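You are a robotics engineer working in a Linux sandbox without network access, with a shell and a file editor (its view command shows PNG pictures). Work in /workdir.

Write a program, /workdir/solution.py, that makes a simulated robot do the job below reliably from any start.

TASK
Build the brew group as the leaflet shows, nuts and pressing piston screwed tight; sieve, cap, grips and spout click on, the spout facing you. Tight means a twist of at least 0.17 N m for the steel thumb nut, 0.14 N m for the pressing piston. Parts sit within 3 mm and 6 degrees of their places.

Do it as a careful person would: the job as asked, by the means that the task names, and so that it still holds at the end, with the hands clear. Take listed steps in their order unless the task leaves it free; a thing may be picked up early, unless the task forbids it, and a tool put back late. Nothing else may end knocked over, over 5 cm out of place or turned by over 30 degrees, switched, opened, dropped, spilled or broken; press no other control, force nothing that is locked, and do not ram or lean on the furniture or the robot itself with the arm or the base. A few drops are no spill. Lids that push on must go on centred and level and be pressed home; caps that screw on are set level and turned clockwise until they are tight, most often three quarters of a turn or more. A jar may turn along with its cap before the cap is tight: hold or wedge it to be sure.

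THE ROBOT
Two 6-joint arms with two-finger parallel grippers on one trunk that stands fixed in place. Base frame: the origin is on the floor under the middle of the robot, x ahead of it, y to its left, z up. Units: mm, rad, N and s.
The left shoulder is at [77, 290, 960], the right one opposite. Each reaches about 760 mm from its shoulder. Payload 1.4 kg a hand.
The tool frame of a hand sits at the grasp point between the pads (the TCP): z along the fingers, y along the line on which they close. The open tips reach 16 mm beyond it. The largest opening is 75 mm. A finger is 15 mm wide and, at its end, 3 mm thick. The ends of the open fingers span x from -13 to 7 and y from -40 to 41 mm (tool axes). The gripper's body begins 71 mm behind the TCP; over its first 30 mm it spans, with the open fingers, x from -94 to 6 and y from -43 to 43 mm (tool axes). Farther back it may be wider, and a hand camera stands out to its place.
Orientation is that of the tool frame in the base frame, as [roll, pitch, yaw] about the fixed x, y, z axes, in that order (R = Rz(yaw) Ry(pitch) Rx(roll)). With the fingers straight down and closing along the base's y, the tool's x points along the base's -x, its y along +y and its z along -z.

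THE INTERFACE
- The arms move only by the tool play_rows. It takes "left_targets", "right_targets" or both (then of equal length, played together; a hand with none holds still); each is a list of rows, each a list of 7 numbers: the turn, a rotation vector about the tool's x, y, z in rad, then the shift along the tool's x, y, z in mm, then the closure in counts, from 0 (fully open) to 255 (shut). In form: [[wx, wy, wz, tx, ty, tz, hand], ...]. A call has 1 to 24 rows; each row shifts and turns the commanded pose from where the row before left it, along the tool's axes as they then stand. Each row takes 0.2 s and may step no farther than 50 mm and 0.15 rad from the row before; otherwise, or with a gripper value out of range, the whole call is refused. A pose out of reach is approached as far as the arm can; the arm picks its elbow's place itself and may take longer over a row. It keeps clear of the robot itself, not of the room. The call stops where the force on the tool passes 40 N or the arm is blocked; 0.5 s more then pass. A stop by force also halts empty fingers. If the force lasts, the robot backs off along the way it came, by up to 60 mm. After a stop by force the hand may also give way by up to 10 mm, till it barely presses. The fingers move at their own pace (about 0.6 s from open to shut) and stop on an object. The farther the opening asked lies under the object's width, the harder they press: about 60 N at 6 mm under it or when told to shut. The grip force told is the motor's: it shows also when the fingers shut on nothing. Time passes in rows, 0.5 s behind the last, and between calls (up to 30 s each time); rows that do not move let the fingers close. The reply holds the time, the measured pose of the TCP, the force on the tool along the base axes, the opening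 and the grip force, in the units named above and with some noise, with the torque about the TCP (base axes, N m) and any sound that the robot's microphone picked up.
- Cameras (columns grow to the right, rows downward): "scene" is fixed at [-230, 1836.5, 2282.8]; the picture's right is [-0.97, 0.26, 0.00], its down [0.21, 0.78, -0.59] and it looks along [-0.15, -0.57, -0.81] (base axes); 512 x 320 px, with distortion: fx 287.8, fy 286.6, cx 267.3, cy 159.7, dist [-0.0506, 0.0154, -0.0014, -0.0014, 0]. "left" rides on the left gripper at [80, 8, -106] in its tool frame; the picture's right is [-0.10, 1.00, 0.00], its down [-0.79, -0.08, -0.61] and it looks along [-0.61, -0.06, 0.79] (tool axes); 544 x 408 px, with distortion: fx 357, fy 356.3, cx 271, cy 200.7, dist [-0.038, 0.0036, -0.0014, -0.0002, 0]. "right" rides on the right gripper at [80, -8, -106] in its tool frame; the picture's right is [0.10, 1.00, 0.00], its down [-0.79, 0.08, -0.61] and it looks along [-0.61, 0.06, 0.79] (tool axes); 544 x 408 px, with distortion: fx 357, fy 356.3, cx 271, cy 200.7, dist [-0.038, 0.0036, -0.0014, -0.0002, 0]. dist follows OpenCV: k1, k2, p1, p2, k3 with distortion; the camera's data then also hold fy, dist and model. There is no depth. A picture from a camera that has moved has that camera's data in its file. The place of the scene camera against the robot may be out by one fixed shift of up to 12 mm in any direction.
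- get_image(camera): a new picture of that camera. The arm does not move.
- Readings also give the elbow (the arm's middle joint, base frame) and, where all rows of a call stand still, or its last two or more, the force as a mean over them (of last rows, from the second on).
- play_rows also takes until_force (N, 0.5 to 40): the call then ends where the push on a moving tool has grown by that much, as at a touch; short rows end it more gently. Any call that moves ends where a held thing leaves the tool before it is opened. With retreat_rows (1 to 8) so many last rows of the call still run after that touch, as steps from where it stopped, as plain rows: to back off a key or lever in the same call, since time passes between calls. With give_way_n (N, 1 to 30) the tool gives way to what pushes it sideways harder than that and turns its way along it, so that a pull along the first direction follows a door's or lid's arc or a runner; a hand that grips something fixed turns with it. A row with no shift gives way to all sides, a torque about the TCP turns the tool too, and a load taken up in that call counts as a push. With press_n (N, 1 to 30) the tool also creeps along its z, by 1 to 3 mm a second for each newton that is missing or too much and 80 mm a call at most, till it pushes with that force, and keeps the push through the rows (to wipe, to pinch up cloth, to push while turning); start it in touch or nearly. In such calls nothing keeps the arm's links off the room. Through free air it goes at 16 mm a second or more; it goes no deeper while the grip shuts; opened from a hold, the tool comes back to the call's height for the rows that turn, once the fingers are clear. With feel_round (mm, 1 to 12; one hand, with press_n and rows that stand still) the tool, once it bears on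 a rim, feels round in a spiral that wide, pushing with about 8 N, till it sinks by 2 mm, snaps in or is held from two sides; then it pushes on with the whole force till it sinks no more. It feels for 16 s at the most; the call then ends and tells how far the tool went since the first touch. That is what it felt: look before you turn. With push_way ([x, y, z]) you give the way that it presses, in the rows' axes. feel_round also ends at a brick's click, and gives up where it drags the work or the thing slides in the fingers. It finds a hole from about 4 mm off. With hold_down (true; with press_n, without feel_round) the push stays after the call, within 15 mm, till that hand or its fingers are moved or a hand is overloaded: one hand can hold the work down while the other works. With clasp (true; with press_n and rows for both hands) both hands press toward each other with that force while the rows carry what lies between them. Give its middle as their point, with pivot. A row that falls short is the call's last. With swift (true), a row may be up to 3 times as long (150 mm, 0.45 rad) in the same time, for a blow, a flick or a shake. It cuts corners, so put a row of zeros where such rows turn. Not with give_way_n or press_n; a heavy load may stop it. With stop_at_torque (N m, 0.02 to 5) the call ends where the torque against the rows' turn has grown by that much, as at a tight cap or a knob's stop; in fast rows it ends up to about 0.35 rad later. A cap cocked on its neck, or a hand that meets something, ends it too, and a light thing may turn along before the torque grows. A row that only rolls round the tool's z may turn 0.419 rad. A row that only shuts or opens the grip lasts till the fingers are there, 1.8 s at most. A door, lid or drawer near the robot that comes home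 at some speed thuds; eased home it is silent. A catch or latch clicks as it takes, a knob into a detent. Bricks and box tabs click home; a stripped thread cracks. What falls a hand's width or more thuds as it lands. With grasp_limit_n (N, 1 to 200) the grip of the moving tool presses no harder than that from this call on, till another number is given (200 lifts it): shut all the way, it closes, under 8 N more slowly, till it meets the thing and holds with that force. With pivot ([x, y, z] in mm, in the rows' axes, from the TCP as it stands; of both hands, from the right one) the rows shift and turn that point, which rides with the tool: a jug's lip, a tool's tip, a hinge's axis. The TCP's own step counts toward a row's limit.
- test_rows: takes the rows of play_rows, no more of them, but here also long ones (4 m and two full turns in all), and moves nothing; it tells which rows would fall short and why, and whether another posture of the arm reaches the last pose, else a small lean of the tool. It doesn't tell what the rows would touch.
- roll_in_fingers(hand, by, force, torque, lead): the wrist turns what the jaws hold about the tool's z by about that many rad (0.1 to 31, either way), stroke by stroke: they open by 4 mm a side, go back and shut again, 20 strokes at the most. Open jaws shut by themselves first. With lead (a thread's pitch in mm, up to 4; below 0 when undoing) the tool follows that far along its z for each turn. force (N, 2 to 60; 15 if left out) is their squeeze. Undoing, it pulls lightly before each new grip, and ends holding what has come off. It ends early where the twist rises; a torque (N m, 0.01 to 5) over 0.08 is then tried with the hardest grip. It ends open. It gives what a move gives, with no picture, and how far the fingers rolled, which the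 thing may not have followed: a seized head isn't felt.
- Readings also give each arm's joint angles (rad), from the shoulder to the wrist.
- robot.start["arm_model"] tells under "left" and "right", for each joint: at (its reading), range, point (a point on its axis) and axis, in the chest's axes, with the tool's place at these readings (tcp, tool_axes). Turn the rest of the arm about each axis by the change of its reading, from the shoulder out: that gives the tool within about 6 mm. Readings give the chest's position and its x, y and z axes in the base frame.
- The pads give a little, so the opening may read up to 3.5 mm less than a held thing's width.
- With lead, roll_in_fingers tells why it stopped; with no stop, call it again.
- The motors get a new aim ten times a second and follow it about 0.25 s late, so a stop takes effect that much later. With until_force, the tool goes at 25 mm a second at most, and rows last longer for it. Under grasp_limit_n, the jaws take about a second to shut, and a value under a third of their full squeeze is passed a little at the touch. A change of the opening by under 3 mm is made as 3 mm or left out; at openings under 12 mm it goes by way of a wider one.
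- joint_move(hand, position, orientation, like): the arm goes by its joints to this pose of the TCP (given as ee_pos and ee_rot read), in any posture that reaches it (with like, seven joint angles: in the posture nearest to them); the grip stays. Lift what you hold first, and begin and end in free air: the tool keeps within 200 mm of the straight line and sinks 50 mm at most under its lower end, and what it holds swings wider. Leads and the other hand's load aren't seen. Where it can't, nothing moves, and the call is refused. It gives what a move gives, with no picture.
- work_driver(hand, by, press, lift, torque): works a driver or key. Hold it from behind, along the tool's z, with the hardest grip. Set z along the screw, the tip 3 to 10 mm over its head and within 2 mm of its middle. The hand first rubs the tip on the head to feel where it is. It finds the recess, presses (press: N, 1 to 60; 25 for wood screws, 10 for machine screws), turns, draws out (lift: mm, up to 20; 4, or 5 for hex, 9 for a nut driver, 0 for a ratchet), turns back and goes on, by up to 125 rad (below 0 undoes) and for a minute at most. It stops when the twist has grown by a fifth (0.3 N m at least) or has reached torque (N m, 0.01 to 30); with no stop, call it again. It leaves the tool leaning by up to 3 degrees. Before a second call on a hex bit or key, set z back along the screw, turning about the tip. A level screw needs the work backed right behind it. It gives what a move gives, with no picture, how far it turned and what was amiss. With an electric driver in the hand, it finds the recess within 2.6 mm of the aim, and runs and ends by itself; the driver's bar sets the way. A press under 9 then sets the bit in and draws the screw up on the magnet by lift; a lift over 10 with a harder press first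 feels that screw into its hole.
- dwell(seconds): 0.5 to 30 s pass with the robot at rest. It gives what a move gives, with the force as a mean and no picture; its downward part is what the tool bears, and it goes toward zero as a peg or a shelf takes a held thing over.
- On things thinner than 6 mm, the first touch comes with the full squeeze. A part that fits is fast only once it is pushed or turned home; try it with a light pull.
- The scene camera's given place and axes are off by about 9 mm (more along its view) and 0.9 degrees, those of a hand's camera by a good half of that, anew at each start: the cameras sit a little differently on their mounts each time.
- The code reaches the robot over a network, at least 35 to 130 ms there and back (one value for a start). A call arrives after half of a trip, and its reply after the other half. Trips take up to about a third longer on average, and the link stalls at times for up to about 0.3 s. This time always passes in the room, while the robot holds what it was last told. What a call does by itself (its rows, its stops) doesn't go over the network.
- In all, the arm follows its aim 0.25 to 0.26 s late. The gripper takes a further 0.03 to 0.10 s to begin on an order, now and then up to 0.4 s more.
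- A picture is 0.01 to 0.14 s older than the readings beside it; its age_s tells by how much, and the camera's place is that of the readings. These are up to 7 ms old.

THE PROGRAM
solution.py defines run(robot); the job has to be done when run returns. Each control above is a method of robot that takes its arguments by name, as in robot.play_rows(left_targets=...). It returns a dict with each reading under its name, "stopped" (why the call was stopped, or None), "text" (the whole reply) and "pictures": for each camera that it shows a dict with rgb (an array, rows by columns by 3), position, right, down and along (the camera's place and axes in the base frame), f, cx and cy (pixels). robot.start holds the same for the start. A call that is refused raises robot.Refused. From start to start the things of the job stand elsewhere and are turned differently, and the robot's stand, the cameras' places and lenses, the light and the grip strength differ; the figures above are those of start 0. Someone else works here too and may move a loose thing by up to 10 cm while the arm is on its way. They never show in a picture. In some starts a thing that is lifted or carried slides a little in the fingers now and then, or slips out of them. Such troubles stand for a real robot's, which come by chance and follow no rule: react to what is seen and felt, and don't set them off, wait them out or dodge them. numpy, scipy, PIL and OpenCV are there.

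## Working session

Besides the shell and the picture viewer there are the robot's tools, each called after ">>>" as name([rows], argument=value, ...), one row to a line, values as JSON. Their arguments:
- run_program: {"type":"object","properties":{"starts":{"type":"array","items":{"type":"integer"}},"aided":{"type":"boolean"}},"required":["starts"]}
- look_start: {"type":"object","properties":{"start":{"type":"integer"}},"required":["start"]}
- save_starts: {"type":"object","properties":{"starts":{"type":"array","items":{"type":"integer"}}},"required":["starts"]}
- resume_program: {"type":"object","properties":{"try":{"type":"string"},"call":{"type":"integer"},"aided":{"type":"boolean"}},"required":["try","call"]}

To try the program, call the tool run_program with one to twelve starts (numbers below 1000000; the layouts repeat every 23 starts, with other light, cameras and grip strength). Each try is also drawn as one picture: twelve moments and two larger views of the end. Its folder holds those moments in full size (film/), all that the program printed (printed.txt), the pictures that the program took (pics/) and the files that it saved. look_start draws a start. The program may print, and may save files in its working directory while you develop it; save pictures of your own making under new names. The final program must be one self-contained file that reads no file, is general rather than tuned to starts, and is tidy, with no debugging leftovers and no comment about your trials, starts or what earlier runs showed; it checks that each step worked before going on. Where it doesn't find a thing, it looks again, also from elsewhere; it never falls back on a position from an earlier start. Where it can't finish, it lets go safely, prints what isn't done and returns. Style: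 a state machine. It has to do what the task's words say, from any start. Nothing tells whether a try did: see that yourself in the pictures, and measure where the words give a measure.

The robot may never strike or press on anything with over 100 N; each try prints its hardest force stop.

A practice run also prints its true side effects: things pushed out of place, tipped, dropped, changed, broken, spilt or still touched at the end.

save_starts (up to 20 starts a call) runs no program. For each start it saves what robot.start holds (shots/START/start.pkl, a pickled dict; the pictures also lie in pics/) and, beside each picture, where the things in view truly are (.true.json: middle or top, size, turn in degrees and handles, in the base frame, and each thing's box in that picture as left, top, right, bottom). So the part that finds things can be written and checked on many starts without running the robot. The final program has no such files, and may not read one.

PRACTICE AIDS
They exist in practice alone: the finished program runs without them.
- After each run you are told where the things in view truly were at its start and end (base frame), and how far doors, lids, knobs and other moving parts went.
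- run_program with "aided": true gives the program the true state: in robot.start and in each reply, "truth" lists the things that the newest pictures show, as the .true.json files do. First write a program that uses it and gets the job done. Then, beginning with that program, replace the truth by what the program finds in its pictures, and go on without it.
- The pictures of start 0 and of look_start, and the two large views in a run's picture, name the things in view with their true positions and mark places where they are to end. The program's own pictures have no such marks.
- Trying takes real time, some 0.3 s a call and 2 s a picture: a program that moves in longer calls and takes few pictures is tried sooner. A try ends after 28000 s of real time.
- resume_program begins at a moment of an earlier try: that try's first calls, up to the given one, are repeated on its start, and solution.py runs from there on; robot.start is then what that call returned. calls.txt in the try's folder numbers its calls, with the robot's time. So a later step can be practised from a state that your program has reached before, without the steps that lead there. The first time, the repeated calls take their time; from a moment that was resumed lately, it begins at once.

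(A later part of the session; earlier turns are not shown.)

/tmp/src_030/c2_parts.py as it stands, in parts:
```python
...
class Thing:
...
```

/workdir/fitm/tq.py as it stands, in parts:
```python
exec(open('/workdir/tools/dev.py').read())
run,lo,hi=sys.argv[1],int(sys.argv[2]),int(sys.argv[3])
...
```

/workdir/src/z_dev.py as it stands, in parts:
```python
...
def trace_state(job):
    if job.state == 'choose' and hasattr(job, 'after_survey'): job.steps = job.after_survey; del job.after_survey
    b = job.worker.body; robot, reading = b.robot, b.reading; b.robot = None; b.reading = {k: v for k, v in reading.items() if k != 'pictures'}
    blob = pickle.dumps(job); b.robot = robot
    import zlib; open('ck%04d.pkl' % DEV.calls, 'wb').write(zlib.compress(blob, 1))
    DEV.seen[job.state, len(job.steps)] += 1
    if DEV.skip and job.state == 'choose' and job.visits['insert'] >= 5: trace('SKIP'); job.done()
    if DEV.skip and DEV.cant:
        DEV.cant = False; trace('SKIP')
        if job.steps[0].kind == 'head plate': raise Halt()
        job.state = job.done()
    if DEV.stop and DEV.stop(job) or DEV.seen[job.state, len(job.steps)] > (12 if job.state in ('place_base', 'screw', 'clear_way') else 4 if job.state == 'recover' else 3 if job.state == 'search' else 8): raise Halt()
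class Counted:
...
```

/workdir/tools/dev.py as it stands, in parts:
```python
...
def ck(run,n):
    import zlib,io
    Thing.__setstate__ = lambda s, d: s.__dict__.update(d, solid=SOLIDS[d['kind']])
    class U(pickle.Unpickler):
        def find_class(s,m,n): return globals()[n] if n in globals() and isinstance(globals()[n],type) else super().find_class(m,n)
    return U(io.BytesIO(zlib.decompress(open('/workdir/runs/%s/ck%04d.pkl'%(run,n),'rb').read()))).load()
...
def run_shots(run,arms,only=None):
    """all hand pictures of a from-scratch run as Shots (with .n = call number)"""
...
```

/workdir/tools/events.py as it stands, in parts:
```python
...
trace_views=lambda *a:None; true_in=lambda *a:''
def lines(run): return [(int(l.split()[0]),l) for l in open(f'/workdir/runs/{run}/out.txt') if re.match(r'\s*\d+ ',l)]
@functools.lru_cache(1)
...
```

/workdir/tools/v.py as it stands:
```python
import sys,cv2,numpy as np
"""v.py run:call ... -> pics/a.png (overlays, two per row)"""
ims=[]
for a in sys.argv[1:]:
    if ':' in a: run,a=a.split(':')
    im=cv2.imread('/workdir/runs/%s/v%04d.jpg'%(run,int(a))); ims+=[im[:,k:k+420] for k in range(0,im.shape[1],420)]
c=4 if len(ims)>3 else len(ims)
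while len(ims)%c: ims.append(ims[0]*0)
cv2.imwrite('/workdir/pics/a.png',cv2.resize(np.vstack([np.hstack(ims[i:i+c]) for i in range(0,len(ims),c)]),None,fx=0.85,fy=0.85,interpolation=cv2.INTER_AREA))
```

```bash
cd /workdir; grep -v -E "settle|head pan| == " runs/030_start31/out.txt | awk '$1>=931 || /Trouble/' | sed -E 's/scores \[[^]]*, ([0-9.]+)\]/sc \1/; s/cpu.*//; s/shift \[\[.*\]\]//' | cut -c1-170; grep -n -A8 "def grip_solid" src/c2_parts.py;  grep -n -A9 "def plate_solid" src/c2_parts.py
```

```text
 931   misfit spout 0.69 [0.5, -0.3, 0.1, 0.3, -1.7, -0.5] mine [-0.2, -13.2, 189.1] true [-1.2, -12.0, 189.0] tilt 0 z [920.0, 939.0]
 935   found grip 0.61 [329.0, -245.0, 747.0] yaw 5 lean 0 off [2.5, 0.8, 0.3] true yaw 11.0 tilt 90
 935   plan seat 1.5 right pick20 put20 w30+20 [0. 0. 0.]
 938   take grip right 0.74 [0.22, 0.44, -0.07]
 941   shut 29.5 30 0.58 [-0.5, 0.17, 0.37, -0.06, 0.03, -0.02]
 947   anew grip 0.57 [-4.1, 0.1, 3.4, 0.4, 58.6, -0.4]
 947   sc 0.55 hand [-2.6, -0.2, 1.1, -0.6, 57.6, 0.2]  mine [-70.4, -0.6, 143.3] true [-65.0, 0.1, 145.0] tilt 89 z [878.0, 892.0]
 950   anew grip 0.5 [-7.1, 0.2, 3.1, -0.4, 41.3, -0.3]
 950   sc 0.48 hand [2.6, 0.3, 7.0, 0.6, 26.6, 1.5]  mine [-76.7, 4.4, 219.1] true [-64.9, 7.1, 215.0] tilt 154 z [945.0, 965.0]
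Trouble: the grip sits too far askew in the fingers.
 954   found base 0.5 [374.0, 36.0, 810.0] yaw -89 lean 0 off [1.3, 1.1, -0.2] true yaw -89.0 tilt 0
 963   found grip 0.7 [388.0, -304.0, 755.0] yaw -26 lean 90 off [2.3, -0.3, 0.0] true yaw -2.0 tilt 90
 963   plan bench 2.4 right pick40 put20 w30+20 [ 376. -304.  751.]
 965   take grip right 0.84 [-0.08, -0.27, -0.65]
 968   shut 29.2 30 1.2 [0.5, -0.3, 2.0, -0.1, -0.2, 0.1]
 977   found grip 0.81 [377.0, -304.0, 755.0] yaw 0 lean 0 off [2.6, -0.8, 0.3] true yaw 0.0 tilt 0
 977   plan seat 1.5 right pick20 put20 w30+20 [0. 0. 0.]
 979   take grip right 0.83 [0.59, 0.2, -0.15]
 982   shut 29.5 30 0.46 [0.12, 0.42, 0.06, -0.16, 0.03, 0.25]
 989   anew grip 0.5 [-2.2, 0.0, 3.1, -0.5, -34.1, -0.7]
 989   sc 0.52 hand [7.0, 0.2, -0.4, 0.5, -31.6, 1.0]  mine [-72.0, 0.0, 148.0] true [-68.0, 1.2, 150.0] tilt 0 z [883.0, 898.0]
Trouble: the grip sits too far askew in the fingers.
 993   found base 0.54 [375.0, 32.0, 810.0] yaw -89 lean 0 off [2.0, -3.3, -0.2] true yaw -89.0 tilt 0
1003   found grip 0.62 [371.0, -304.0, 755.0] yaw 0 lean 12 off [3.1, -0.3, -0.3] true yaw 0.0 tilt 0
1003   plan seat 1.8 right pick31 put20 w30+20 [0. 0. 0.]
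1005   take grip right 0.69 [1.6, 0.5, -0.3]
1011   shut 29.5 30 1.4 [1.6, -1.4, 0.9, -0.2, 0.3, 0.5]
1018   sc 0.39 hand [-3.1, 0.2, 1.9, 0.1, 9.7, -0.4]  mine [-64.7, -0.2, 149.6] true [-61.0, 2.1, 149.0] tilt 12 z [880.0, 897.0]
1021   anew grip 0.54 [-2.1, -0.1, 1.8, -0.9, -30.8, -1.0]
1021   sc 0.52 hand [7.4, -0.0, -1.1, 0.6, -28.8, 1.9]  mine [-68.3, -0.2, 145.0] true [-65.0, 1.1, 147.0] tilt 2 z [879.0, 895.0]
Trouble: the grip sits too far askew in the fingers.
1025   found base 0.55 [375.0, 32.0, 810.0] yaw -89 lean 0 off [2.0, -2.6, -0.2] true yaw -89.0 tilt 0
1035   found grip 0.79 [364.0, -305.0, 755.0] yaw 0 lean 2 off [2.6, -0.8, -0.2] true yaw 0.0 tilt 0
1035   plan seat 1.5 right pick19 put20 w30+20 [0. 0. 0.]
1037   take grip right 0.83 [0.43, 0.16, -0.04]
1040   shut 29.5 30 1.3 [-0.6, 0.4, 1.1, 0.0, -0.3, -0.0]
1047   sc 0.43 hand [-1.1, 0.1, 1.5, 0.0, -0.8, -0.2]  mine [-63.2, 0.7, 149.2] true [-61.0, 2.1, 149.0] tilt 1 z [881.0, 896.0]
1051   over 0.79 [0.0, -0.0] [2.0, -1.2, 10.2, 1.0, -1.5, 0.0]
1052   peck [1.3, 0.1, 1.9, 1.6, -0.8, 0.1]
1053   stir [2.7, 1.5, -4.6, 1.7, -0.3, 0.4] 1.5
1054   push 11.0 1.5 [2.4, 1.4, 0.9, 1.8, -0.1, 0.4]
1055    ! right 2312.8 None ['heard: snap']
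1055   push 22 0 [2.2, 0.6, -0.1, 1.6, 0.4, 0.3]
1059   anew grip 0.65 [4.5, 0.2, -2.0, 1.8, 7.9, -2.0]
1059   misfit grip 0.65 [-0.8, -0.0, 2.0, 0.3, -1.1, 0.4] mine [-68.7, -1.5, 136.5] true [-68.0, 0.2, 136.0] tilt 0 z [869.0, 884.0]
1063   found grip 0.59 [358.0, 510.0, 746.0] yaw 41 lean 0 off [0.9, 2.5, -1.2] true yaw 41.0 tilt 0
1063   plan seat 1.0 left pick10 put10 w30+20 [0. 0. 0.]
1067   take grip left 0.75 [0.19, 0.97, 0.53]
1073   shut 29.5 30 1.6 [0.9, -1.2, 2.3, -0.1, 0.2, 0.1]
1080   sc 0.49 hand [-1.2, -0.1, 3.6, -0.2, 2.9, 0.3]  mine [66.8, -0.0, 152.4] true [66.0, 0.8, 153.0] tilt 1 z [885.0, 900.0]
1083   sc 0.44 hand [-0.25, -0.02, 0.23, 0.18, -0.34, -0.19]  mine [64.9, 0.8, 147.2] true [65.0, 0.9, 148.0] tilt 3 z [880.0, 895.0]
1084   over 0.48 [0.0, 0.0] [0.8, 1.2, 5.5, 0.2, -0.4, -0.3]
1085   peck [0.7, 0.6, 2.1, -0.1, 0.0, -0.4]
1086   stir [0.2, 1.3, 2.0, -0.2, -0.1, -0.2] 1.5
1087   over 0.54 [0.45, -0.05] [0.3, 0.4, 2.6, -0.5, -0.3, -0.2]
1088   peck [0.8, 0.6, 2.1, -0.3, -0.3, -0.3]
1089   stir [1.1, -0.5, -4.6, -0.9, 0.1, -0.4] 1.8
1090   push 11.0 1.5 [0.4, -0.4, 1.1, -1.1, 0.3, -0.3]
1091   push 22 0 [0.1, -0.1, 1.3, -1.0, 0.7, -0.3]
1092   push 30.8 2 [0.2, 0.1, 0.5, -0.8, 1.2, -0.3]
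1096   misfit grip 0.69 [0.8, 0.4, 2.2, 0.1, -4.1, -0.5] mine [66.9, 0.5, 136.2] true [66.0, 0.8, 136.0] tilt 0 z [869.0, 884.0]
1102   shut 29.5 30 1.1 [0.2, -0.7, 2.8, 0.2, -0.1, 0.2]
1103   push 11.0 1.5 [2.2, -0.3, 1.4, -0.3, -4.0, -0.3]
1104    ! left 2424.8 None ['heard: snap']
1104   push 22 0 [2.3, -0.6, -0.0, -0.5, -3.7, -0.4]
1108   misfit grip 0.64 [0.4, 0.5, 1.2, 0.8, -4.9, 0.0] mine [66.4, 0.5, 135.1] true [66.0, 0.8, 135.0] tilt 0 z [868.0, 883.0]
1112   misfit spout 0.71 [-0.09, -0.17, -0.45, -0.6, -0.59, 0.23] mine [-0.5, -12.9, 189.1] true [-1.2, -12.0, 189.0] tilt 0 z [920.0, 939.0]
The brew group is built.
41:def grip_solid():
42-    head = Hull([(s * x, t * y, z) for s in (1, -1) for t in (1, -1)
43-                 for x, y, z in ((6.9, 14.9, 8.6), (6.9, 14.9, 13.4), (5.7, 13.7, 14.6))])
44-    slot = drawn([(-3.2, -8.5, 0), (3.2, -8.5, 0), (3.2, 8.5, 0), (-3.2, 8.5, 0)], -Z, 1.0)
45-    return Solid([box((-7, 7), (-15, 15), (0, 8)), head], [slot])
46-
47-
48-PLANK = Solid([box(*np.c_[-BOARD_HALF, BOARD_HALF], (0, 8))], spacing=4.0, grain=40.0)
49-HOLDERS = {
32:def plate_solid():
33-    pieces = [box((-76, 76), (-28, 28), (1.1, 6.4)), box((-73, 73), (-25, 25), (0, 1.1)), tube(19.9, 22.6, -0.01, 8.4)]
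34-    for s in (1, -1):
35-        pieces += [box((-58, 58), (s * 25.4, s * 28), (6.4, 10.3)), box((s * TAB_X - 3, s * TAB_X + 3), (-8, 8), (6.4, 13.9))]
36-    solid = Solid(pieces, [mouth([s * ROD_X, 0, 6.4], Z, 4.7) for s in (1, -1)], 1.6).without_foot()
37-    solid.cloud = solid.cloud[np.hypot(solid.cloud[:, 0], solid.cloud[:, 1]) > 19.5]
38-    return solid
39-
40-
41-def grip_solid():
```

```bash
cd /workdir; python3 tools/v.py 030_start31:935 989 1021 1047 030_start26:921 951; cat src/i_find.py | sed -n 1,150p
```

```text
# ---------------------------------------------------------------- finding things

LYING_FLAT, LYING_ANYHOW = sigmas((5, 5, 0.1), (0.1, 0.1, 12)), sigmas((5, 5, 2), (8, 8, 12))
FOUND = 0.42  # the likeness from which a match counts
NEARBY = np.array([(x, y, 0) for x in range(-8, 9) for y in range(-8, 9) if np.hypot(x, y) < 8.5])
JOLTS = RANDOM.uniform(-6, 6, (400, 3))
IN_HOLDER, TUMBLED = sigmas((2, 2, 0.1), 1), sigmas(5, 14)


def painted(kind, points):
    """Which points of a part bear its telling colour."""
    return points[:, 2] > (31 if kind == "locking pin" else -1)


@functools.cache
def probes(kind, count=48):
    """Points spread evenly over a part's coloured faces."""
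    cloud = SOLIDS[kind].cloud[painted(kind, SOLIDS[kind].cloud)]
    chosen, gaps = [], np.linalg.norm(cloud - cloud.mean(0), axis=1) + 1000
    for _ in range(count):
        chosen.append(cloud[gaps.argmax()])
        gaps = np.minimum(gaps, np.linalg.norm(cloud - chosen[-1], axis=1))
    return np.array(chosen)


def colour_bits(kind):
    return sum(1 << list(COLOURS).index(name) for name in PAINT[kind])


def lean_of(kind, T):
    lean = angle_between(T[:3, 2], Z)
    return min(lean, np.pi - lean) if kind in EITHER_WAY_UP else lean


def likeness(kind, shot, view, item):
    """How well a picture bears out a fitted part (0 to 1), and the number of edge points that tell."""
    edges = view.edges(item, 200)
    if len(edges[0]) < 10:
        return 0.0, 0
    _, pixels, normals = view.traced(item, edges)
    miss, clear = shot.picture.nearest_edges(pixels, normals, 2)
    on_edge = np.average(clear * np.exp(-(miss / 1.2) ** 2), weights=np.where(edges[3], 1, 0.4))
    rim = edges[3] & painted(kind, edges[0])
    if kind == "thumb nut":  # its flank mirrors what lies round it
        rim &= (edges[0] - item.solid.middle) @ chained(item.links)[2, :3] > 2.5
    eye = apply(inv(chained(item.links)), chained(view.camera)[:3, 3])
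    beside = edges[0] + 1.5 * edges[2]
    rim[rim] = ~item.solid.hides((2 * beside - eye)[rim], eye)
    inside, outside = shot.colours_at([pixels - 2 * normals, pixels + 2.5 * normals], PAINT[kind])
    return (on_edge + ((inside - outside) * rim).sum() / (rim.sum() + 3)) / 2, len(pixels)


def mean_likeness(kind, item, shots, views):
    """The likeness of a part at the build, where bright metal mirrors too much for its colour to tell."""
    scores, counts = np.transpose([view.support(item, False) if "light" in PAINT[kind] else likeness(kind, shot, view, item)
                                   for shot, view in zip(shots, views)])
    return scores @ counts / (counts.sum() + 3)


def best_move(item, views, moves):
    """Of some small moves of an item, the one that lays it best on the edges of the pictures; and its score."""
    middle, scores, count = apply(chained(item.links), item.solid.middle), np.zeros(len(moves)), 10
    for view in views:
        edges = view.edges(item, 90)
        if len(edges[0]) > 5:
            _, pixels, normals = view.traced(item, edges)
            places = view.picture.project(apply(inv(chained(view.camera)), middle + np.r_[moves, [0 * Z]]))
            field = view.picture.sample((places[:-1] - places[-1])[:, None] + pixels, view.picture.field(1.2))
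            scores, count = scores + field.reshape(len(moves), -1) @ doubled(normals).ravel(), count + len(pixels)
    return scores.max() / count, moves[scores.argmax()]


def fit_anew(kind, item, shots, views, spread):
    """Fits the second link of an item again from the best of many starts, all else held. Tells whether that was clearly better."""
    anchor, link, *rest = item.links
    trial = Shown(item.solid, [Link(anchor.T), link, *rest])
    alone = [View(view.picture, [Link(chained(view.camera))], [trial] + view.in_front_of(item)) for view in views]
    best, starts = (mean_likeness(kind, item, shots, views) + 0.04, None), []
    turns = [RANDOM.choice([0.3, 1]) * RANDOM.uniform(-2, 2, 3) * spread[3:] for _ in range(8 if best[0] > 0.55 else 40)]
    swivels = [angle * DEG * Z for angle in range(0, 360, 6) if kind == "spout" and not rest]
    for vector in turns + swivels:
        trial.links[1] = Link(link.prior @ pose(R=rot(vector)))
        score, move = best_move(trial, alone, (RANDOM.uniform(-2, 2, (500, 3)) * spread[:3]) @ (anchor.T @ link.prior)[:3, :3].T)
        starts.append((score, pose(move @ anchor.T[:3, :3]) @ trial.links[1].T))
    for _, T in heapq.nlargest(2 + len(starts) // 10, starts, first):
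        trial.links[1] = Link(T, 4 * inv(link.information))
        fit(alone, (5, 4, 3, 2, 1.5), 120)
        best = max(best, (mean_likeness(kind, trial, shots, alone), trial.links[1].T), key=first)
    if best[1] is not None:
        trace('  anew', kind, best[0], offset(link.T, best[1]) * [1, 1, 1, 57, 57, 57])
        link.T = link.prior = best[1]
    return best[1] is not None


def fit_thing(kind, T, shots, others, spread, reaches=(6, 5, 4, 3, 2, 1.5), riders=()):
    """Fits a part near a pose to some pictures, with the things that ride on it. Gives its likeness and pose."""
    middle, things = apply(T, SOLIDS[kind].middle), [Thing(kind, np.eye(4)), *riders]
    place = Link(pose(middle), spread)
    items = [Shown(thing.solid, [place, Link(pose(-middle) @ T @ thing.T)]) for thing in things]
    views = [shot.view(items + shot.screens(others, middle, SOLIDS[kind].radius), Link(shot.tool, sigmas(0.25, 0.02)))
             for shot in shots]
    fit(views, reaches, 160)
    scores, counts, distances = np.transpose([(*likeness(thing.kind, shot, view, item), np.linalg.norm(shot.camera[:3, 3] - middle))
                                              for shot, view in zip(shots, views) for thing, item in zip(things, items)])
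    counts *= (300 / distances) ** 2
    return scores @ counts / (counts.sum() + 10), chained(items[0].links)


def fit_by_colour(kind, T, shots):
    """Draws a large part from afar onto the outline of its colour."""
    item = Shown(SOLIDS[kind], [Link(pose(T[:3, 3]), LYING_FLAT), Link(pose(R=T[:3, :3]))])
    views = [shot.view([item]) for shot in shots]
    for shot, view in zip(shots, views):
        view.picture = ColourPicture(shot, PAINT[kind], {"table", "wood"} - {*PAINT[kind]})
    fit(views, (30, 30, 20, 20, 12, 12, 7), 160)
    return chained(item.links)


def label_contrast(T, shots):
    """How much print the pictures show where the base, in this pose, has its label."""
    points = apply(T, list(itertools.product(np.arange(-80, -12.0), (-55, -53, -51, -49), [10.4])))
    contrasts = []
    for shot in shots:
        seen = (shot.at(points, shot.free) > 0) & ~shot.view([Thing("base", T).shown()]).hidden(points)
        if seen.mean() > 0.4:
            grey = shot.at(points[seen], shot.picture.smooth).mean(1)
            contrasts.append(np.ptp(np.percentile(grey, (20, 80))) / grey.mean())
    return np.median(contrasts) if contrasts else 0.1


def refit_base(T, shots, others, riders):
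    """Likeness and pose of the base near a pose."""
    starts = [fit_by_colour("base", T, shots), *[T @ turn(Z, yaw * DEG) for yaw in (0, -9, 9)]]
    return max((fit_thing("base", T, shots, others, LYING_FLAT, (12, 9, 7, 5, 3, 2, 1.5), riders) for T in starts), key=first)


class Search:
    """Looks for things in a set of pictures: by their colours first, then by their edges."""

    def __init__(self, bench, shots, known):
        self.bench, self.shots, self.known, self.votes = bench, shots, [], {}
        self.ours = {shot: shot.free & ~on_plan(bench.foreign, shot.floor_points(4)).repeat(4, 0).repeat(4, 1) for shot in shots}
        self.taken = {shot: np.zeros(shot.free.shape, np.uint16) for shot in shots}
        for thing in known:
            self.add(thing)

    def add(self, thing):
        """Marks where a known thing, with its colours, covers the pictures."""
        self.known.append(thing)
        for shot in self.shots:
```

View /workdir/pics/a.png

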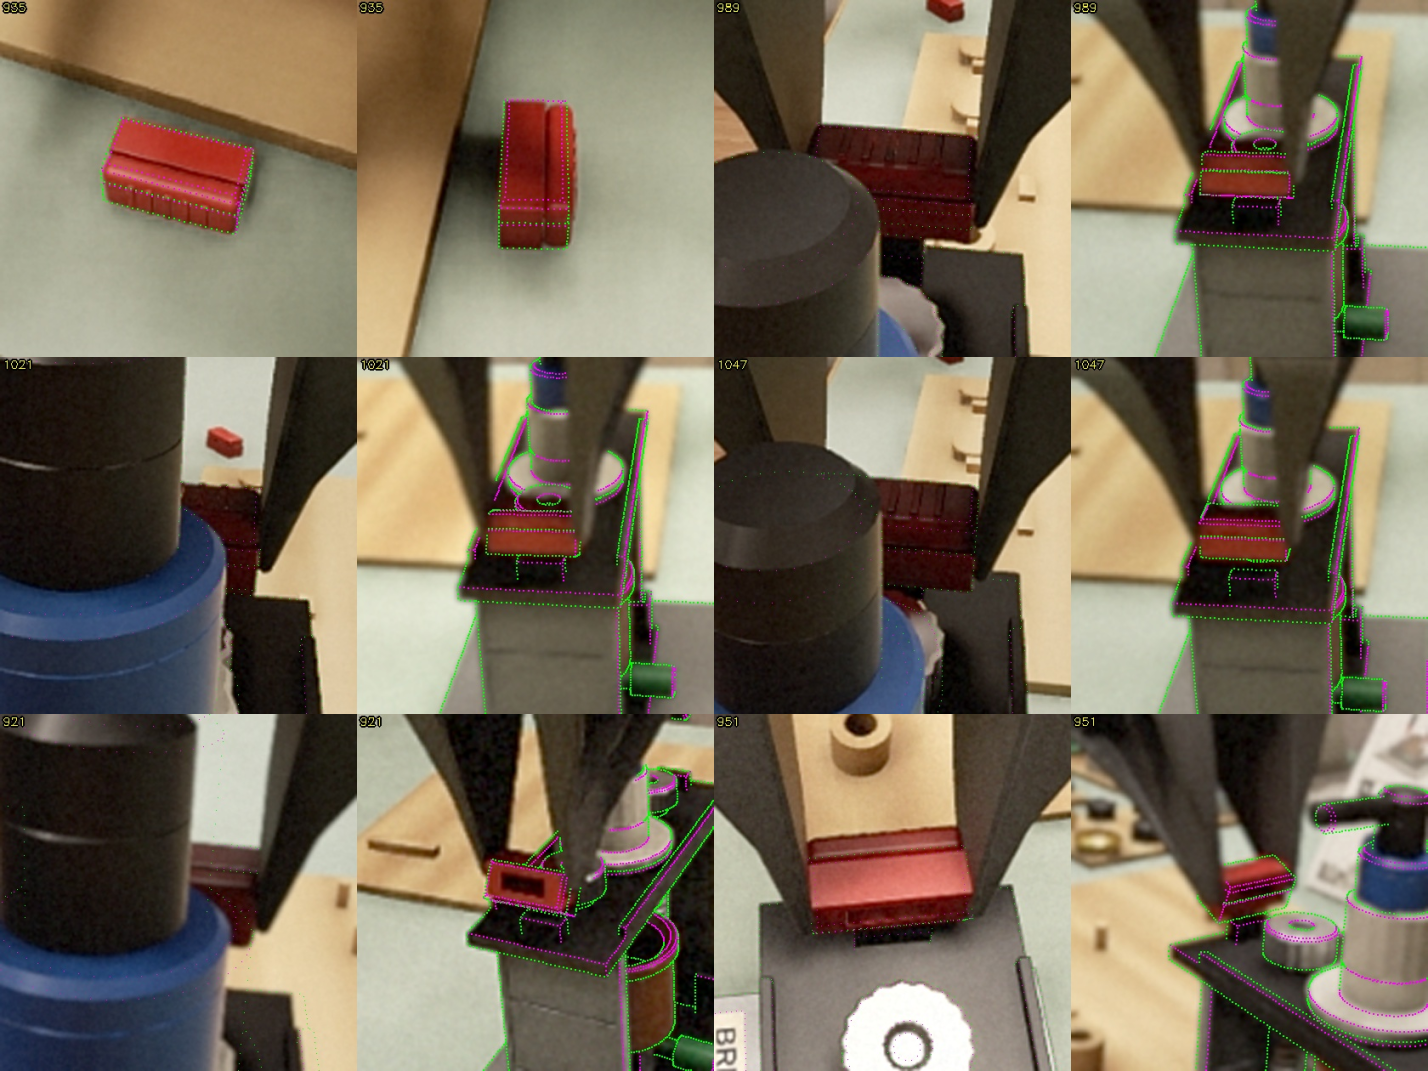

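```bash
cd /workdir; sed -n 150,272p src/i_find.py; sed -n 1,150p src/d_vision.py
```

```text
        for shot in self.shots:
            self.taken[shot][shot.covered_by(thing)] |= colour_bits(thing.kind)

    def seek(self, kind):
        """Notes for each pixel how much it speaks for a kind of part, and how much it tells at all."""
        for shot, ours in self.ours.items():
            colour = sum(shot.palette[name] for name in PAINT[kind]) * ours * (self.taken[shot] & colour_bits(kind) == 0)
            self.votes[shot] = np.dstack([colour, np.maximum(colour, ours * np.uint8(np.where(self.taken[shot], 50, 255)))])

    def evidence(self, points, shots):
        """The share of the pictures that show the colour sought at each point."""
        votes = sum(np.float32(shot.at(points, self.votes[shot])) for shot in shots)
        return votes[..., 0] / (votes[..., 1] + 75)

    def best_shots(self, point, radius, most=4):
        """Near and clear views of a place from different sides; none unless there are two."""
        points = point + 0.5 * radius * np.array(list(itertools.product((-1, 0, 1), (-1, 0, 1), [0])))
        ways = np.array([shot.camera[:3, 3] - point for shot in self.shots])
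        worth = np.array([shot.at(points, self.votes[shot])[:, 1].mean() / 255 for shot in self.shots]) / np.linalg.norm(ways, axis=1)
        chosen = []
        while len(chosen) < most and worth.max() > 1 / 1500:
            chosen.append(worth.argmax())
            worth *= (0.5 + np.linalg.norm(unit(ways) - unit(ways[chosen[-1]]), axis=1)).clip(0, 1)
            worth[chosen] = 0
        return [self.shots[k] for k in chosen if len(chosen) > 1]

    def spots(self, kind, count, near, within, height):
        """Where the colour of a part is densest, up to a height."""
        solid, ground = SOLIDS[kind], self.bench.ground(PLAN)[..., None] - TABLE
        levels = [self.evidence(PLAN + (ground + z) * Z, self.shots) for z in np.arange(7, np.clip(height, 8, 60), 13)]
        density = cv2.GaussianBlur(sum(np.power(levels, 3)), (0, 0), np.median(solid.half) / 1.5 / CELL)
        density[self.bench.foreign | ~IN_REACH | (np.linalg.norm(PLAN[..., :2] - near[:2], axis=2) > within)] = 0
        for _ in range(count):
            peak = np.unravel_index(density.argmax(), density.shape)
            if density[peak] > 0.015:
                yield PLAN[peak] + ground[peak] * Z
            density[np.linalg.norm(PLAN - PLAN[peak], axis=2) < solid.radius + 10] = 0

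    def best_cover(self, kind, T, reach, yaws, shots):
        """Of the poses round T, the one that covers most of the colour sought."""
        points = apply(T, probes(kind))
        centre, span = points.mean(0), np.linspace(-reach, reach, 5)
        moves = np.array([shift(x, y) @ pose(centre) for x in span for y in span])[:, None]
        moves = (moves @ np.array([turn(Z, yaw * DEG) @ pose(-centre) for yaw in yaws])).reshape(-1, 4, 4)
        cover = (self.evidence(points @ moves[:, :3, :3].transpose(0, 2, 1) + moves[:, None, :3, 3], shots) ** 2).mean(1)
        return cover.max(), moves[cover.argmax()] @ T

    def guesses(self, kind, spot, shots):
        """The likeliest poses near a spot, over all the ways that a part can lie."""
        radius, found = SOLIDS[kind].radius, []
        around = spot + radius * np.array(list(itertools.product(*[np.linspace(-0.6, 0.6, 9)] * 2, [0])))
        levels = np.arange(self.bench.ground(around).min(), 757, 7.7) if self.bench.uneven(around) else spot[2:]
        for rest in rests(kind):
            yaws = np.arange(0, 360 / len(symmetries(kind)) if abs(rest[2, 2]) > 0.99 else 360, 15)
            centred = pose((spot - apply(rest, probes(kind)).mean(0)) * [1, 1, 0]) @ rest
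            for sector, level in itertools.product(np.array_split(yaws, -(-len(yaws) // 12)), levels):
                _, T = self.best_cover(kind, shift(z=level) @ centred, 3 + radius / 4, sector, shots)
                cover, T = self.best_cover(kind, T, 1 + radius / 12, (-5, 0, 5), shots)
                found.append((cover * (1 - 0.06 * lean_of(kind, T)), T))
        found.sort(key=first, reverse=True)
        return [T for cover, T in found[:6] if cover > max(0.06, 0.75 * found[0][0])]

    def fitted(self, kind, T, shots):
        """A guess fitted as it lies flat, or as it leans where there is something to lean on."""
        reaches = (6, 5, 4, 3, 2, 1.5)
        if SOLIDS[kind].radius > 50:
            T, reaches = fit_by_colour(kind, T, shots), (9, 7) + reaches
        else:
            thing = Thing(kind, T)
            views = [shot.view(shot.screens(self.known, thing.middle, thing.solid.radius)) for shot in shots]
            T, reaches = pose(best_move(thing.shown(), views, NEARBY)[1]) @ T, reaches[1:]
        score, T = fit_thing(kind, T, shots, self.known, LYING_FLAT, reaches)
        points = apply(T, SOLIDS[kind].cloud)
        if kind != "base" and self.bench.uneven(points):
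            aside = [0 * X, 5 * X, -5 * X, 5 * Y, -5 * Y] if SOLIDS[kind].radius > 50 else [0 * X]
            starts = [T] + [self.bench.dropped(kind, pose(move) @ T) for move in aside]
            leaning = max((fit_thing(kind, T, shots, self.known, LYING_ANYHOW, (6, 6) + reaches) for T in starts), key=first)
            score, T = leaning if leaning[0] > score + 0.03 else (score, T)
        elif abs(points[:, 2].min() - self.bench.ground(points).min()) > 4:
            score -= 0.3
        return score - 0.03 * lean_of(kind, T) * (kind != "locking pin"), T

    def tumbled(self, kind, spot, shots):
        """Fits from the best of many poses near a spot, for a part that may lie anyhow and on anything."""
        radius, starts = SOLIDS[kind].radius, []
        views = [shot.view(shot.screens(self.known, spot, radius)) for shot in shots]
        for k, rest in zip(range(300), itertools.cycle(rests(kind))):
            T = turn(Z, RANDOM.uniform(0, 2 * np.pi)) @ pose(R=rot(RANDOM.normal(0, 0.3, 3) * (k >= 130))) @ rest
            T = pose((spot - apply(T, probes(kind)).mean(0)) * [1, 1, 0]) @ T
            cloud = apply(T, SOLIDS[kind].extremes)
            T = shift(z=spot[2] - cloud[:, 2].min() + RANDOM.uniform(-8 * (spot[2] > TABLE), 12) * (k >= 130)) @ T
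            _, T = self.best_cover(kind, T, 3 + radius / 3, [0], shots)
            score, move = best_move(Thing(kind, T).shown(), views, JOLTS if k >= 130 else NEARBY)
            starts.append((score * self.evidence(apply(T, probes(kind)) + move, shots).mean(), pose(move) @ T))
        for _, T in heapq.nlargest(6, starts, first):
            score, T = fit_thing(kind, T, shots, self.known, TUMBLED, (7, 6, 5, 4, 3, 2, 1.5))
            cloud = apply(T, SOLIDS[kind].cloud)
            height = (cloud[:, 2] - self.bench.ground(cloud)).min()
            gaps = [thing.solid.distance(apply(inv(thing.T), cloud[::4])).min() for thing in self.known]
            yield score - 0.05 - 0.3 * (abs(min(height, *gaps)) > 4), T

    def find(self, kind, near=np.zeros(3), within=2000, hint=None):
        """The likeness and pose of the best match for a part: in its holder, near a hint, at rest, or else tumbled."""
        self.seek(kind)
        solid, best = SOLIDS[kind], (0.0, None)
        for T in self.bench.racked(kind):
            middle = apply(T, solid.middle)
            shots = self.best_shots(middle, solid.radius)
            vacant = all(np.linalg.norm(thing.middle - middle) > 15 for thing in self.known)
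            if shots and vacant and np.linalg.norm((middle - near)[:2]) < within:
                score, T = fit_thing(kind, T, shots, self.known, IN_HOLDER)
                best = max(best, (score + 0.15, T), key=first)
        if hint is not None and best[0] < 0.55 and (shots := self.best_shots(apply(hint, solid.middle), solid.radius)):
            best = max(best, self.fitted(kind, hint, shots), key=first)
        for thorough, count, height, enough in ((False, 7, 2 * solid.half[2], 0.55), (True, 3, 2 * solid.radius + 12, FOUND)):
            for spot in self.spots(kind, count, near, within, height) if best[0] < enough else ():
                if best[0] < enough + 0.05 and (shots := self.best_shots(spot + solid.radius / 3 * Z, solid.radius)):
                    fits = self.tumbled(kind, spot, shots) if thorough else [self.fitted(kind, T, shots) for T in self.guesses(kind, spot, shots)]
                    fits = list(fits); trace('     ', kind, spot, len(shots), [(round(s, 2), round(lean_of(kind, T) / DEG)) for s, T in fits], level=2)
                    best = max([best, *fits], key=first)
        return best


# ---------------------------------------------------------------- fitting solids to pictures

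class Link:
    """One pose in a chain of poses. With a spread (six sigmas along its own axes, or a covariance) a fit may move it."""

    def __init__(self, T, spread=None):
        self.T, self.prior, self.information = T.copy(), T.copy(), None
        if spread is not None:
            spread = np.asarray(spread, float)
            self.information = np.diag(spread ** -2) if spread.ndim == 1 else inv(spread)
        self.covariance = None


def sigmas(length, degrees):
    return np.r_[np.broadcast_to(length, 3), np.broadcast_to(degrees, 3) * DEG]


def chained(links):
    T = np.eye(4)
    for link in links:
        T = T @ link.T
    return T


def doubled(normals):
    return np.c_[normals[:, 0] ** 2 - normals[:, 1] ** 2, 2 * normals[:, 0] * normals[:, 1]]


class Picture:
    """A camera's picture with its lens."""

    def __init__(self, data):
        self.rgb = np.ascontiguousarray(data["rgb"])
        self.height, self.width = self.rgb.shape[:2]
        self.f = np.array([data["f"], data.get("fy", data["f"])])
        self.centre = np.array([data["cx"], data["cy"]])
        self.dist = np.array(data.get("dist", np.zeros(5)), float)
        self.smooth = cv2.GaussianBlur(self.rgb.astype(np.float32), (0, 0), 0.6)
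        self.fields = {}

    def project(self, points):
        k1, k2, p1, p2, _ = self.dist
        x, y = np.moveaxis((points[..., :2] / points[..., 2:].clip(5)).clip(-1.6, 1.6), -1, 0)
        r = x * x + y * y
        gain = 1 + r * (k1 + r * k2)
        return np.stack([x * gain + 2 * p1 * x * y + p2 * (r + 2 * x * x),
                         y * gain + 2 * p2 * x * y + p1 * (r + 2 * y * y)], -1) * self.f + self.centre

    def rays(self, pixels):
        rays = np.c_[(np.reshape(pixels, (-1, 2)) - self.centre) / self.f, np.ones(np.size(pixels) // 2)]
        for _ in range(3):
            rays[:, :2] += (np.reshape(pixels, (-1, 2)) - self.project(100 * rays)) / self.f
        return rays

    def inside(self, pixels, margin=3):
        return ((pixels > margin) & (pixels < [self.width - 1 - margin, self.height - 1 - margin])).all(-1)

    def sample(self, pixels, image=None):
        grid = np.asarray(pixels, np.float32).reshape(len(pixels), -1, 2)
        image = self.smooth if image is None else image
        values = cv2.remap(image, grid, None, cv2.INTER_LINEAR, borderMode=cv2.BORDER_REPLICATE)
        return values.reshape(np.shape(pixels)[:-1] + image.shape[2:])

    def field(self, blur):
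        """Edge strength as a vector at twice the edge's angle, so that crossing edges cancel."""
        if not self.fields:
            gx, gy = cv2.Sobel(self.smooth, -1, 1, 0) / 8, cv2.Sobel(self.smooth, -1, 0, 1) / 8
            mean = np.full((1, 3), 1 / 3)
            xx, yy, xy, level = [cv2.transform(a, mean) for a in (gx * gx, gy * gy, gx * gy, self.smooth)]
            peak = cv2.dilate(xx + yy, np.ones((3, 3))) + (1.5 + 0.025 * level) ** 2
            self.fields[0] = np.dstack([xx - yy, 2 * xy]) / peak[..., None]
        if blur not in self.fields:
            self.fields[blur] = cv2.GaussianBlur(self.fields[0], (0, 0), blur)
        return self.fields[blur]

    def nearest_edges(self, pixels, normals, reach):
        """For each pixel, how far along its normal the likeliest edge lies, and how clear that edge is (0 to 1)."""
        steps = np.arange(-reach - 1.5, reach + 1.6, 0.5)
        line = pixels[:, None] + steps[:, None] * normals[:, None]
        aside = (normals[:, ::-1] * [1, -1])[:, None]
        left, middle, right = [self.sample(line + s * aside) for s in (-1, 0, 1)]
        profile = (left + middle + right) / 3
        across = ((profile[:, 2:] - profile[:, :-2]) ** 2).mean(2)
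        lengthwise = ((left - right)[:, 1:-1] ** 2).mean(2) / 4
        slope = np.sqrt(across)
        noise = (1.2 + 0.02 * profile[:, 1:-1].mean(2)) ** 2
        clear = (across / (across + 5 * lengthwise + noise))[:, 1:-1]
        before, here, after = slope[:, :-2], slope[:, 1:-1], slope[:, 2:]
        steps = steps[2:-2]
        worth = ((here >= before) & (here > after)) * clear * np.sqrt(here) * np.exp(-(steps / reach) ** 2)
        best = (np.arange(len(pixels)), worth.argmax(1))
        fine = 0.25 * (before - after)[best] / ((before - 2 * here + after)[best] - 1e-6)
        return steps[best[1]] + fine.clip(-0.5, 0.5), clear[best] * (worth[best] > 0)


class Shown:
    """A solid at the end of a chain of links. With no weight it only hides others."""

    def __init__(self, solid, links, weight=1.0):
        self.solid, self.links, self.weight = solid, links, weight


class View:
    """A picture, the chain of links to its camera, and what it shows."""

    def __init__(self, picture, camera, shown=()):
        self.picture, self.camera, self.shown = picture, camera, list(shown)

    def hidden(self, points, but=None):
        """Which points (base frame) lie behind one of the shown solids."""
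        eye, hidden = chained(self.camera)[:3, 3], np.zeros(len(points), bool)
        for other in self.shown:
            if other is not but:
                back = inv(chained(other.links))
                hidden |= other.solid.hides(apply(back, points), apply(back, eye))
        return hidden

    def in_front_of(self, item):
        """The other solids that may hide some of an item, as mere screens."""
        line = np.linspace(apply(chained(item.links), item.solid.middle), chained(self.camera)[:3, 3], 30)
        return [Shown(other.solid, [Link(chained(other.links))], 0) for other in self.shown if other is not item
                and other.solid.distance(apply(inv(chained(other.links)), line)).min() < item.solid.radius + 10]

    def edges(self, item, most=500):
        """The edge points of an item that this view sees, in the item's frame."""
        T = chained(item.links)
        to_camera = inv(chained(self.camera)) @ T
        edges = item.solid.edges(inv(to_camera)[:3, 3])
        ahead = apply(to_camera, edges[0])
        keep = np.flatnonzero((ahead[:, 2] > 20) & self.picture.inside(self.picture.project(ahead)))
        keep = keep[~self.hidden(apply(T, edges[0][keep] + 0.3 * edges[2][keep]), item)]
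        if len(keep) > most:
            keep = keep[np.linspace(0, len(keep) - 1, most).astype(int)]
        return [column[keep] for column in edges]

    def traced(self, item, edges):
        """Where edge points fall: in the camera's frame, as pixels, and their outward normals in the picture."""
        to_camera = inv(chained(self.camera)) @ chained(item.links)
        points = apply(to_camera, edges[0])
        pixels = self.picture.project(points)
        along, out = [self.picture.project(points + 0.05 * way @ to_camera[:3, :3].T) - pixels for way in edges[1:3]]
        normals = unit(along[:, ::-1] * [1, -1])
        return points, pixels, normals * np.where((normals * out).sum(1) < 0, -1, 1)[:, None]

    def best_shift(self, pixels, normals, reach, step=1):
        """The shift of a set of edge pixels that lays it best on the picture's edges, and its score."""
        span = np.arange(-(reach // step), reach // step + 1) * step
        shifts = np.stack(np.meshgrid(span, span), -1).reshape(-1, 2)
        field = self.picture.sample(shifts[:, None] + pixels, self.picture.field(0.8 * step))
        scores = field.reshape(len(shifts), -1) @ doubled(normals).ravel() / len(pixels)
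```

```bash
cd /workdir; cat > fitm/grips_data.py <<'E'
exec(open('tools/dev.py').read())
Thing.__getstate__ = lambda s: {k: v for k, v in s.__dict__.items() if k != 'solid'}
data=[]
for run in sorted(glob.glob('runs/02[789]_*')+glob.glob('runs/030_*')):
    run=run[5:]; cases=[]; state=None
    for l in open(f'runs/{run}/out.txt'):
        m=re.match(r'\s*(\d+) == (\w+) (.*) cpu',l)
        if m: state=(int(m[1]),m[2],m[3])
        m=re.match(r'\s*(\d+)\s+found grip ([\d.]+) (\[.*?\]) yaw (-?\d+) lean (\d+) (.*)',l)
        if m and state[1] in('fetch','clear_way'): cases.append(('bench',int(m[1]),state[0],np.array(eval(m[3])),int(m[5]),m[6][-8:]))
        m=re.match(r'\s*(\d+)\s+scores.*hand (\[.*?\]).*?(tilt \d+|no truth)',l)
        if m and state[2]=='grip' and not any(c[2]==state[0] and c[0]=='hand' for c in cases): cases.append(('hand',int(m[1]),state[0],np.array(eval(m[2])),0,m[3]))
    if not cases: continue
    try:
        for c in cases:
            j=ck(run,c[2]); S=run_shots(run,j.worker.arms,set(range(c[2]+1,c[1]+1)))[-2:]
            for s in S: s.picture.fields={}; s.picture.smooth=None
            data.append((run,c,j,S))
    except Exception as e: print(run,repr(e))
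pickle.dump(data,open('/tmp/grips.pkl','wb'))
for d in data: print(d[0],d[1][0],d[1][1],d[1][3:],len(d[3]))
E
python3 fitm/grips_data.py
```

```text
028_start11 bench 87 (array([409., -37., 755.]), 29, ' tilt 27') 2
028_start11 bench 107 (array([643., -23., 747.]), 90, ' tilt 90') 2
028_start11 bench 133 (array([643., -24., 747.]), 0, ' tilt 90') 2
028_start11 bench 135 (array([640., -24., 747.]), 90, ' tilt 90') 2
028_start11 bench 138 (array([642., -28., 747.]), 0, ' tilt 90') 2
028_start11 bench 140 (array([641., -27., 747.]), 0, ' tilt 90') 2
028_start12 bench 95 (array([ 392., -175.,  747.]), 0, ' tilt 90') 2
028_start15 bench 74 (array([ 498., -139.,  754.]), 27, ' tilt 27') 2
028_start19 bench 91 (array([ 483., -144.,  756.]), 3, '0 tilt 0') 2
029_start30 bench 84 (array([336., -44., 747.]), 0, '0 tilt 0') 2
029_start32 bench 71 (array([ 366., -134.,  752.]), 25, ' tilt 24') 2
029_start32 bench 1009 (array([ 336., -204.,  755.]), 0, '0 tilt 0') 2
029_start32 hand 1024 (array([ 0.4, -0.1, -0.8, -0.2, -1.6, -0.1]), 0, 'tilt 0') 2
029_start32 hand 1052 (array([ 0.51,  0.04,  0.42,  0.03, -0.25, -0.07]), 0, 'tilt 2') 2
029_start32 bench 1091 (array([326., 443., 748.]), 1, '0 tilt 0') 2
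029_start32 hand 1109 (array([ 2.3, -0.1,  1.3,  0.1, -1.5, -0. ]), 0, 'tilt 1') 2
029_start32 hand 1157 (array([ 0.11,  0.  ,  0.08,  0.15, -0.46, -0.09]), 0, 'tilt 2') 2
029_start34 bench 90 (array([410., -37., 755.]), 28, ' tilt 27') 2
029_start34 bench 108 (array([642., -24., 747.]), 0, ' tilt 90') 2
029_start34 bench 110 (array([642., -24., 746.]), 89, ' tilt 90') 2
029_start34 bench 124 (array([654., -14., 747.]), 0, ' tilt 90') 2
029_start34 bench 147 (array([658., -14., 747.]), 0, ' tilt 90') 2
029_start36 bench 1034 (array([ 399., -304.,  755.]), 0, '0 tilt 0') 2
029_start36 hand 1048 (array([ 0.74, -0.09,  0.36, -0.24, -0.09, -0.29]), 0, 'tilt 0') 2
029_start36 hand 1077 (array([ 0.3,  0. ,  0.5, -0.3, -1.4,  0. ]), 0, 'tilt 0') 2
029_start36 bench 1119 (array([ 649., -238.,  755.]), 0, '0 tilt 0') 2
029_start36 bench 1137 (array([ 460., -324.,  755.]), 0, '0 tilt 0') 2
029_start36 hand 1148 (array([ 0.2, -0. , -1.2, -0.2, -1.8,  0.5]), 0, 'tilt 0') 2
029_start39 bench 1021 (array([ 381., -206.,  755.]), 0, '0 tilt 0') 2
029_start39 hand 1036 (array([-0.5, -0.1, -0.2, -0.1,  1.3,  0.2]), 0, 'tilt 0') 2
029_start39 bench 1052 (array([ 353., -285.,  755.]), 2, '0 tilt 0') 2
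029_start39 hand 1065 (array([-0. ,  0.1,  0.2,  0.2,  3.2,  0.3]), 0, 'tilt 2') 2
029_start42 bench 89 (array([ 482., -145.,  755.]), 2, '0 tilt 0') 2
029_start42 bench 1139 (array([ 427., -328.,  755.]), 1, '0 tilt 0') 2
029_start42 hand 1152 (array([ 1. ,  0. ,  0.6, -0.4, -1.3, -0.3]), 0, 'tilt 1') 2
029_start42 hand 1192 (array([-0.13, -0.22, -0.16, -0.27, -0.26,  0.  ]), 0, 'tilt 1') 2
029_start42 bench 1207 (array([ 692., -201.,  754.]), 21, ' tilt 23') 2
029_start42 bench 1225 (array([ 421., -351.,  755.]), 0, '0 tilt 0') 2
029_start42 hand 1240 (array([-0.9,  0.2, -0.1,  0.5,  2.1, -0.1]), 0, 'tilt 0') 2
030_start23 bench 69 (array([444., -80., 752.]), 20, ' tilt 21') 2
030_start26 bench 905 (array([334., -84., 747.]), 8, 'no truth') 2
030_start26 hand 921 (array([-1. , -0.1,  1.9, -0.1, 54. ,  1.5]), 0, 'no truth') 2
030_start26 bench 936 (array([513.,   7., 747.]), 0, 'no truth') 2
030_start26 hand 951 (array([-4.3, -0.1, -1.6,  0.3, 20.2, -0.2]), 0, 'no truth') 2
030_start26 hand 988 (array([-6.4, -0.2, -1.1, -0.5, 35.1, -0. ]), 0, 'no truth') 2
030_start26 hand 1040 (array([-3.7,  0.2,  2.2,  1.2, 31.9,  2.6]), 0, 'no truth') 2
030_start26 bench 1053 (array([466., 276., 755.]), 0, 'no truth') 2
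030_start26 hand 1066 (array([ 2.1, -0.2, -0.6, -0.6, 21.2, -0.5]), 0, 'no truth') 2
030_start26 bench 1079 (array([475., 279., 757.]), 1, 'no truth') 2
030_start26 hand 1091 (array([-1. ,  0.1, -0.5, -0.3, 22.3, -0.5]), 0, 'no truth') 2
030_start28 bench 73 (array([307.,  19., 752.]), 22, ' tilt 21') 2
030_start28 bench 968 (array([ 314., -144.,  755.]), 2, '0 tilt 0') 2
030_start28 hand 982 (array([-0.87,  0.05,  0.95,  0.01,  0.81, -0.42]), 0, 'tilt 2') 2
030_start28 bench 996 (array([498., 515., 755.]), 1, '0 tilt 0') 2
030_start28 hand 1010 (array([-1.7,  0. , -0.8, -0.2,  2.7, -0.1]), 0, 'tilt 0') 2
030_start29 bench 884 (array([355., -24., 755.]), 0, '0 tilt 0') 2
030_start29 hand 896 (array([-1. , -0.1,  0.5,  0.2,  1.6, -0.5]), 0, 'tilt 0') 2
030_start29 bench 910 (array([ 414., -235.,  755.]), 0, '0 tilt 0') 2
030_start29 hand 923 (array([ 0.92,  0.03,  0.53, -0.49, -0.61,  0.11]), 0, 'tilt 0') 2
030_start31 bench 101 (array([ 379., -103.,  755.]), 0, '0 tilt 0') 2
030_start31 bench 935 (array([ 329., -245.,  747.]), 0, ' tilt 90') 2
030_start31 hand 947 (array([-2.6, -0.2,  1.1, -0.6, 57.6,  0.2]), 0, 'tilt 89') 2
030_start31 bench 963 (array([ 388., -304.,  755.]), 90, ' tilt 90') 2
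030_start31 bench 977 (array([ 377., -304.,  755.]), 0, '0 tilt 0') 2
030_start31 hand 989 (array([  7. ,   0.2,  -0.4,   0.5, -31.6,   1. ]), 0, 'tilt 0') 2
030_start31 bench 1003 (array([ 371., -304.,  755.]), 12, '0 tilt 0') 2
030_start31 hand 1018 (array([-3.1,  0.2,  1.9,  0.1,  9.7, -0.4]), 0, 'tilt 12') 2
030_start31 bench 1035 (array([ 364., -305.,  755.]), 2, '0 tilt 0') 2
030_start31 hand 1047 (array([-1.1,  0.1,  1.5,  0. , -0.8, -0.2]), 0, 'tilt 1') 2
030_start31 bench 1063 (array([358., 510., 746.]), 0, '0 tilt 0') 2
030_start31 hand 1080 (array([-1.2, -0.1,  3.6, -0.2,  2.9,  0.3]), 0, 'tilt 1') 2
030_start37 bench 885 (array([ 413., -295.,  755.]), 0, '0 tilt 0') 2
030_start37 hand 898 (array([-0.7 , -0.04,  0.64,  0.01,  0.59,  0.22]), 0, 'tilt 0') 2
030_start37 bench 936 (array([ 401., -356.,  755.]), 0, '0 tilt 0') 2
030_start37 hand 948 (array([-0.4,  0. ,  0.2,  0.4,  1.7,  0.2]), 0, 'tilt 0') 2
030_start53 bench 72 (array([338., -42., 747.]), 0, '0 tilt 0') 2
030_start57 bench 91 (array([410., -38., 756.]), 28, ' tilt 27') 2
030_start57 bench 111 (array([645., -23., 744.]), 89, ' tilt 90') 2
030_start57 bench 137 (array([645., -24., 744.]), 89, ' tilt 90') 2
```

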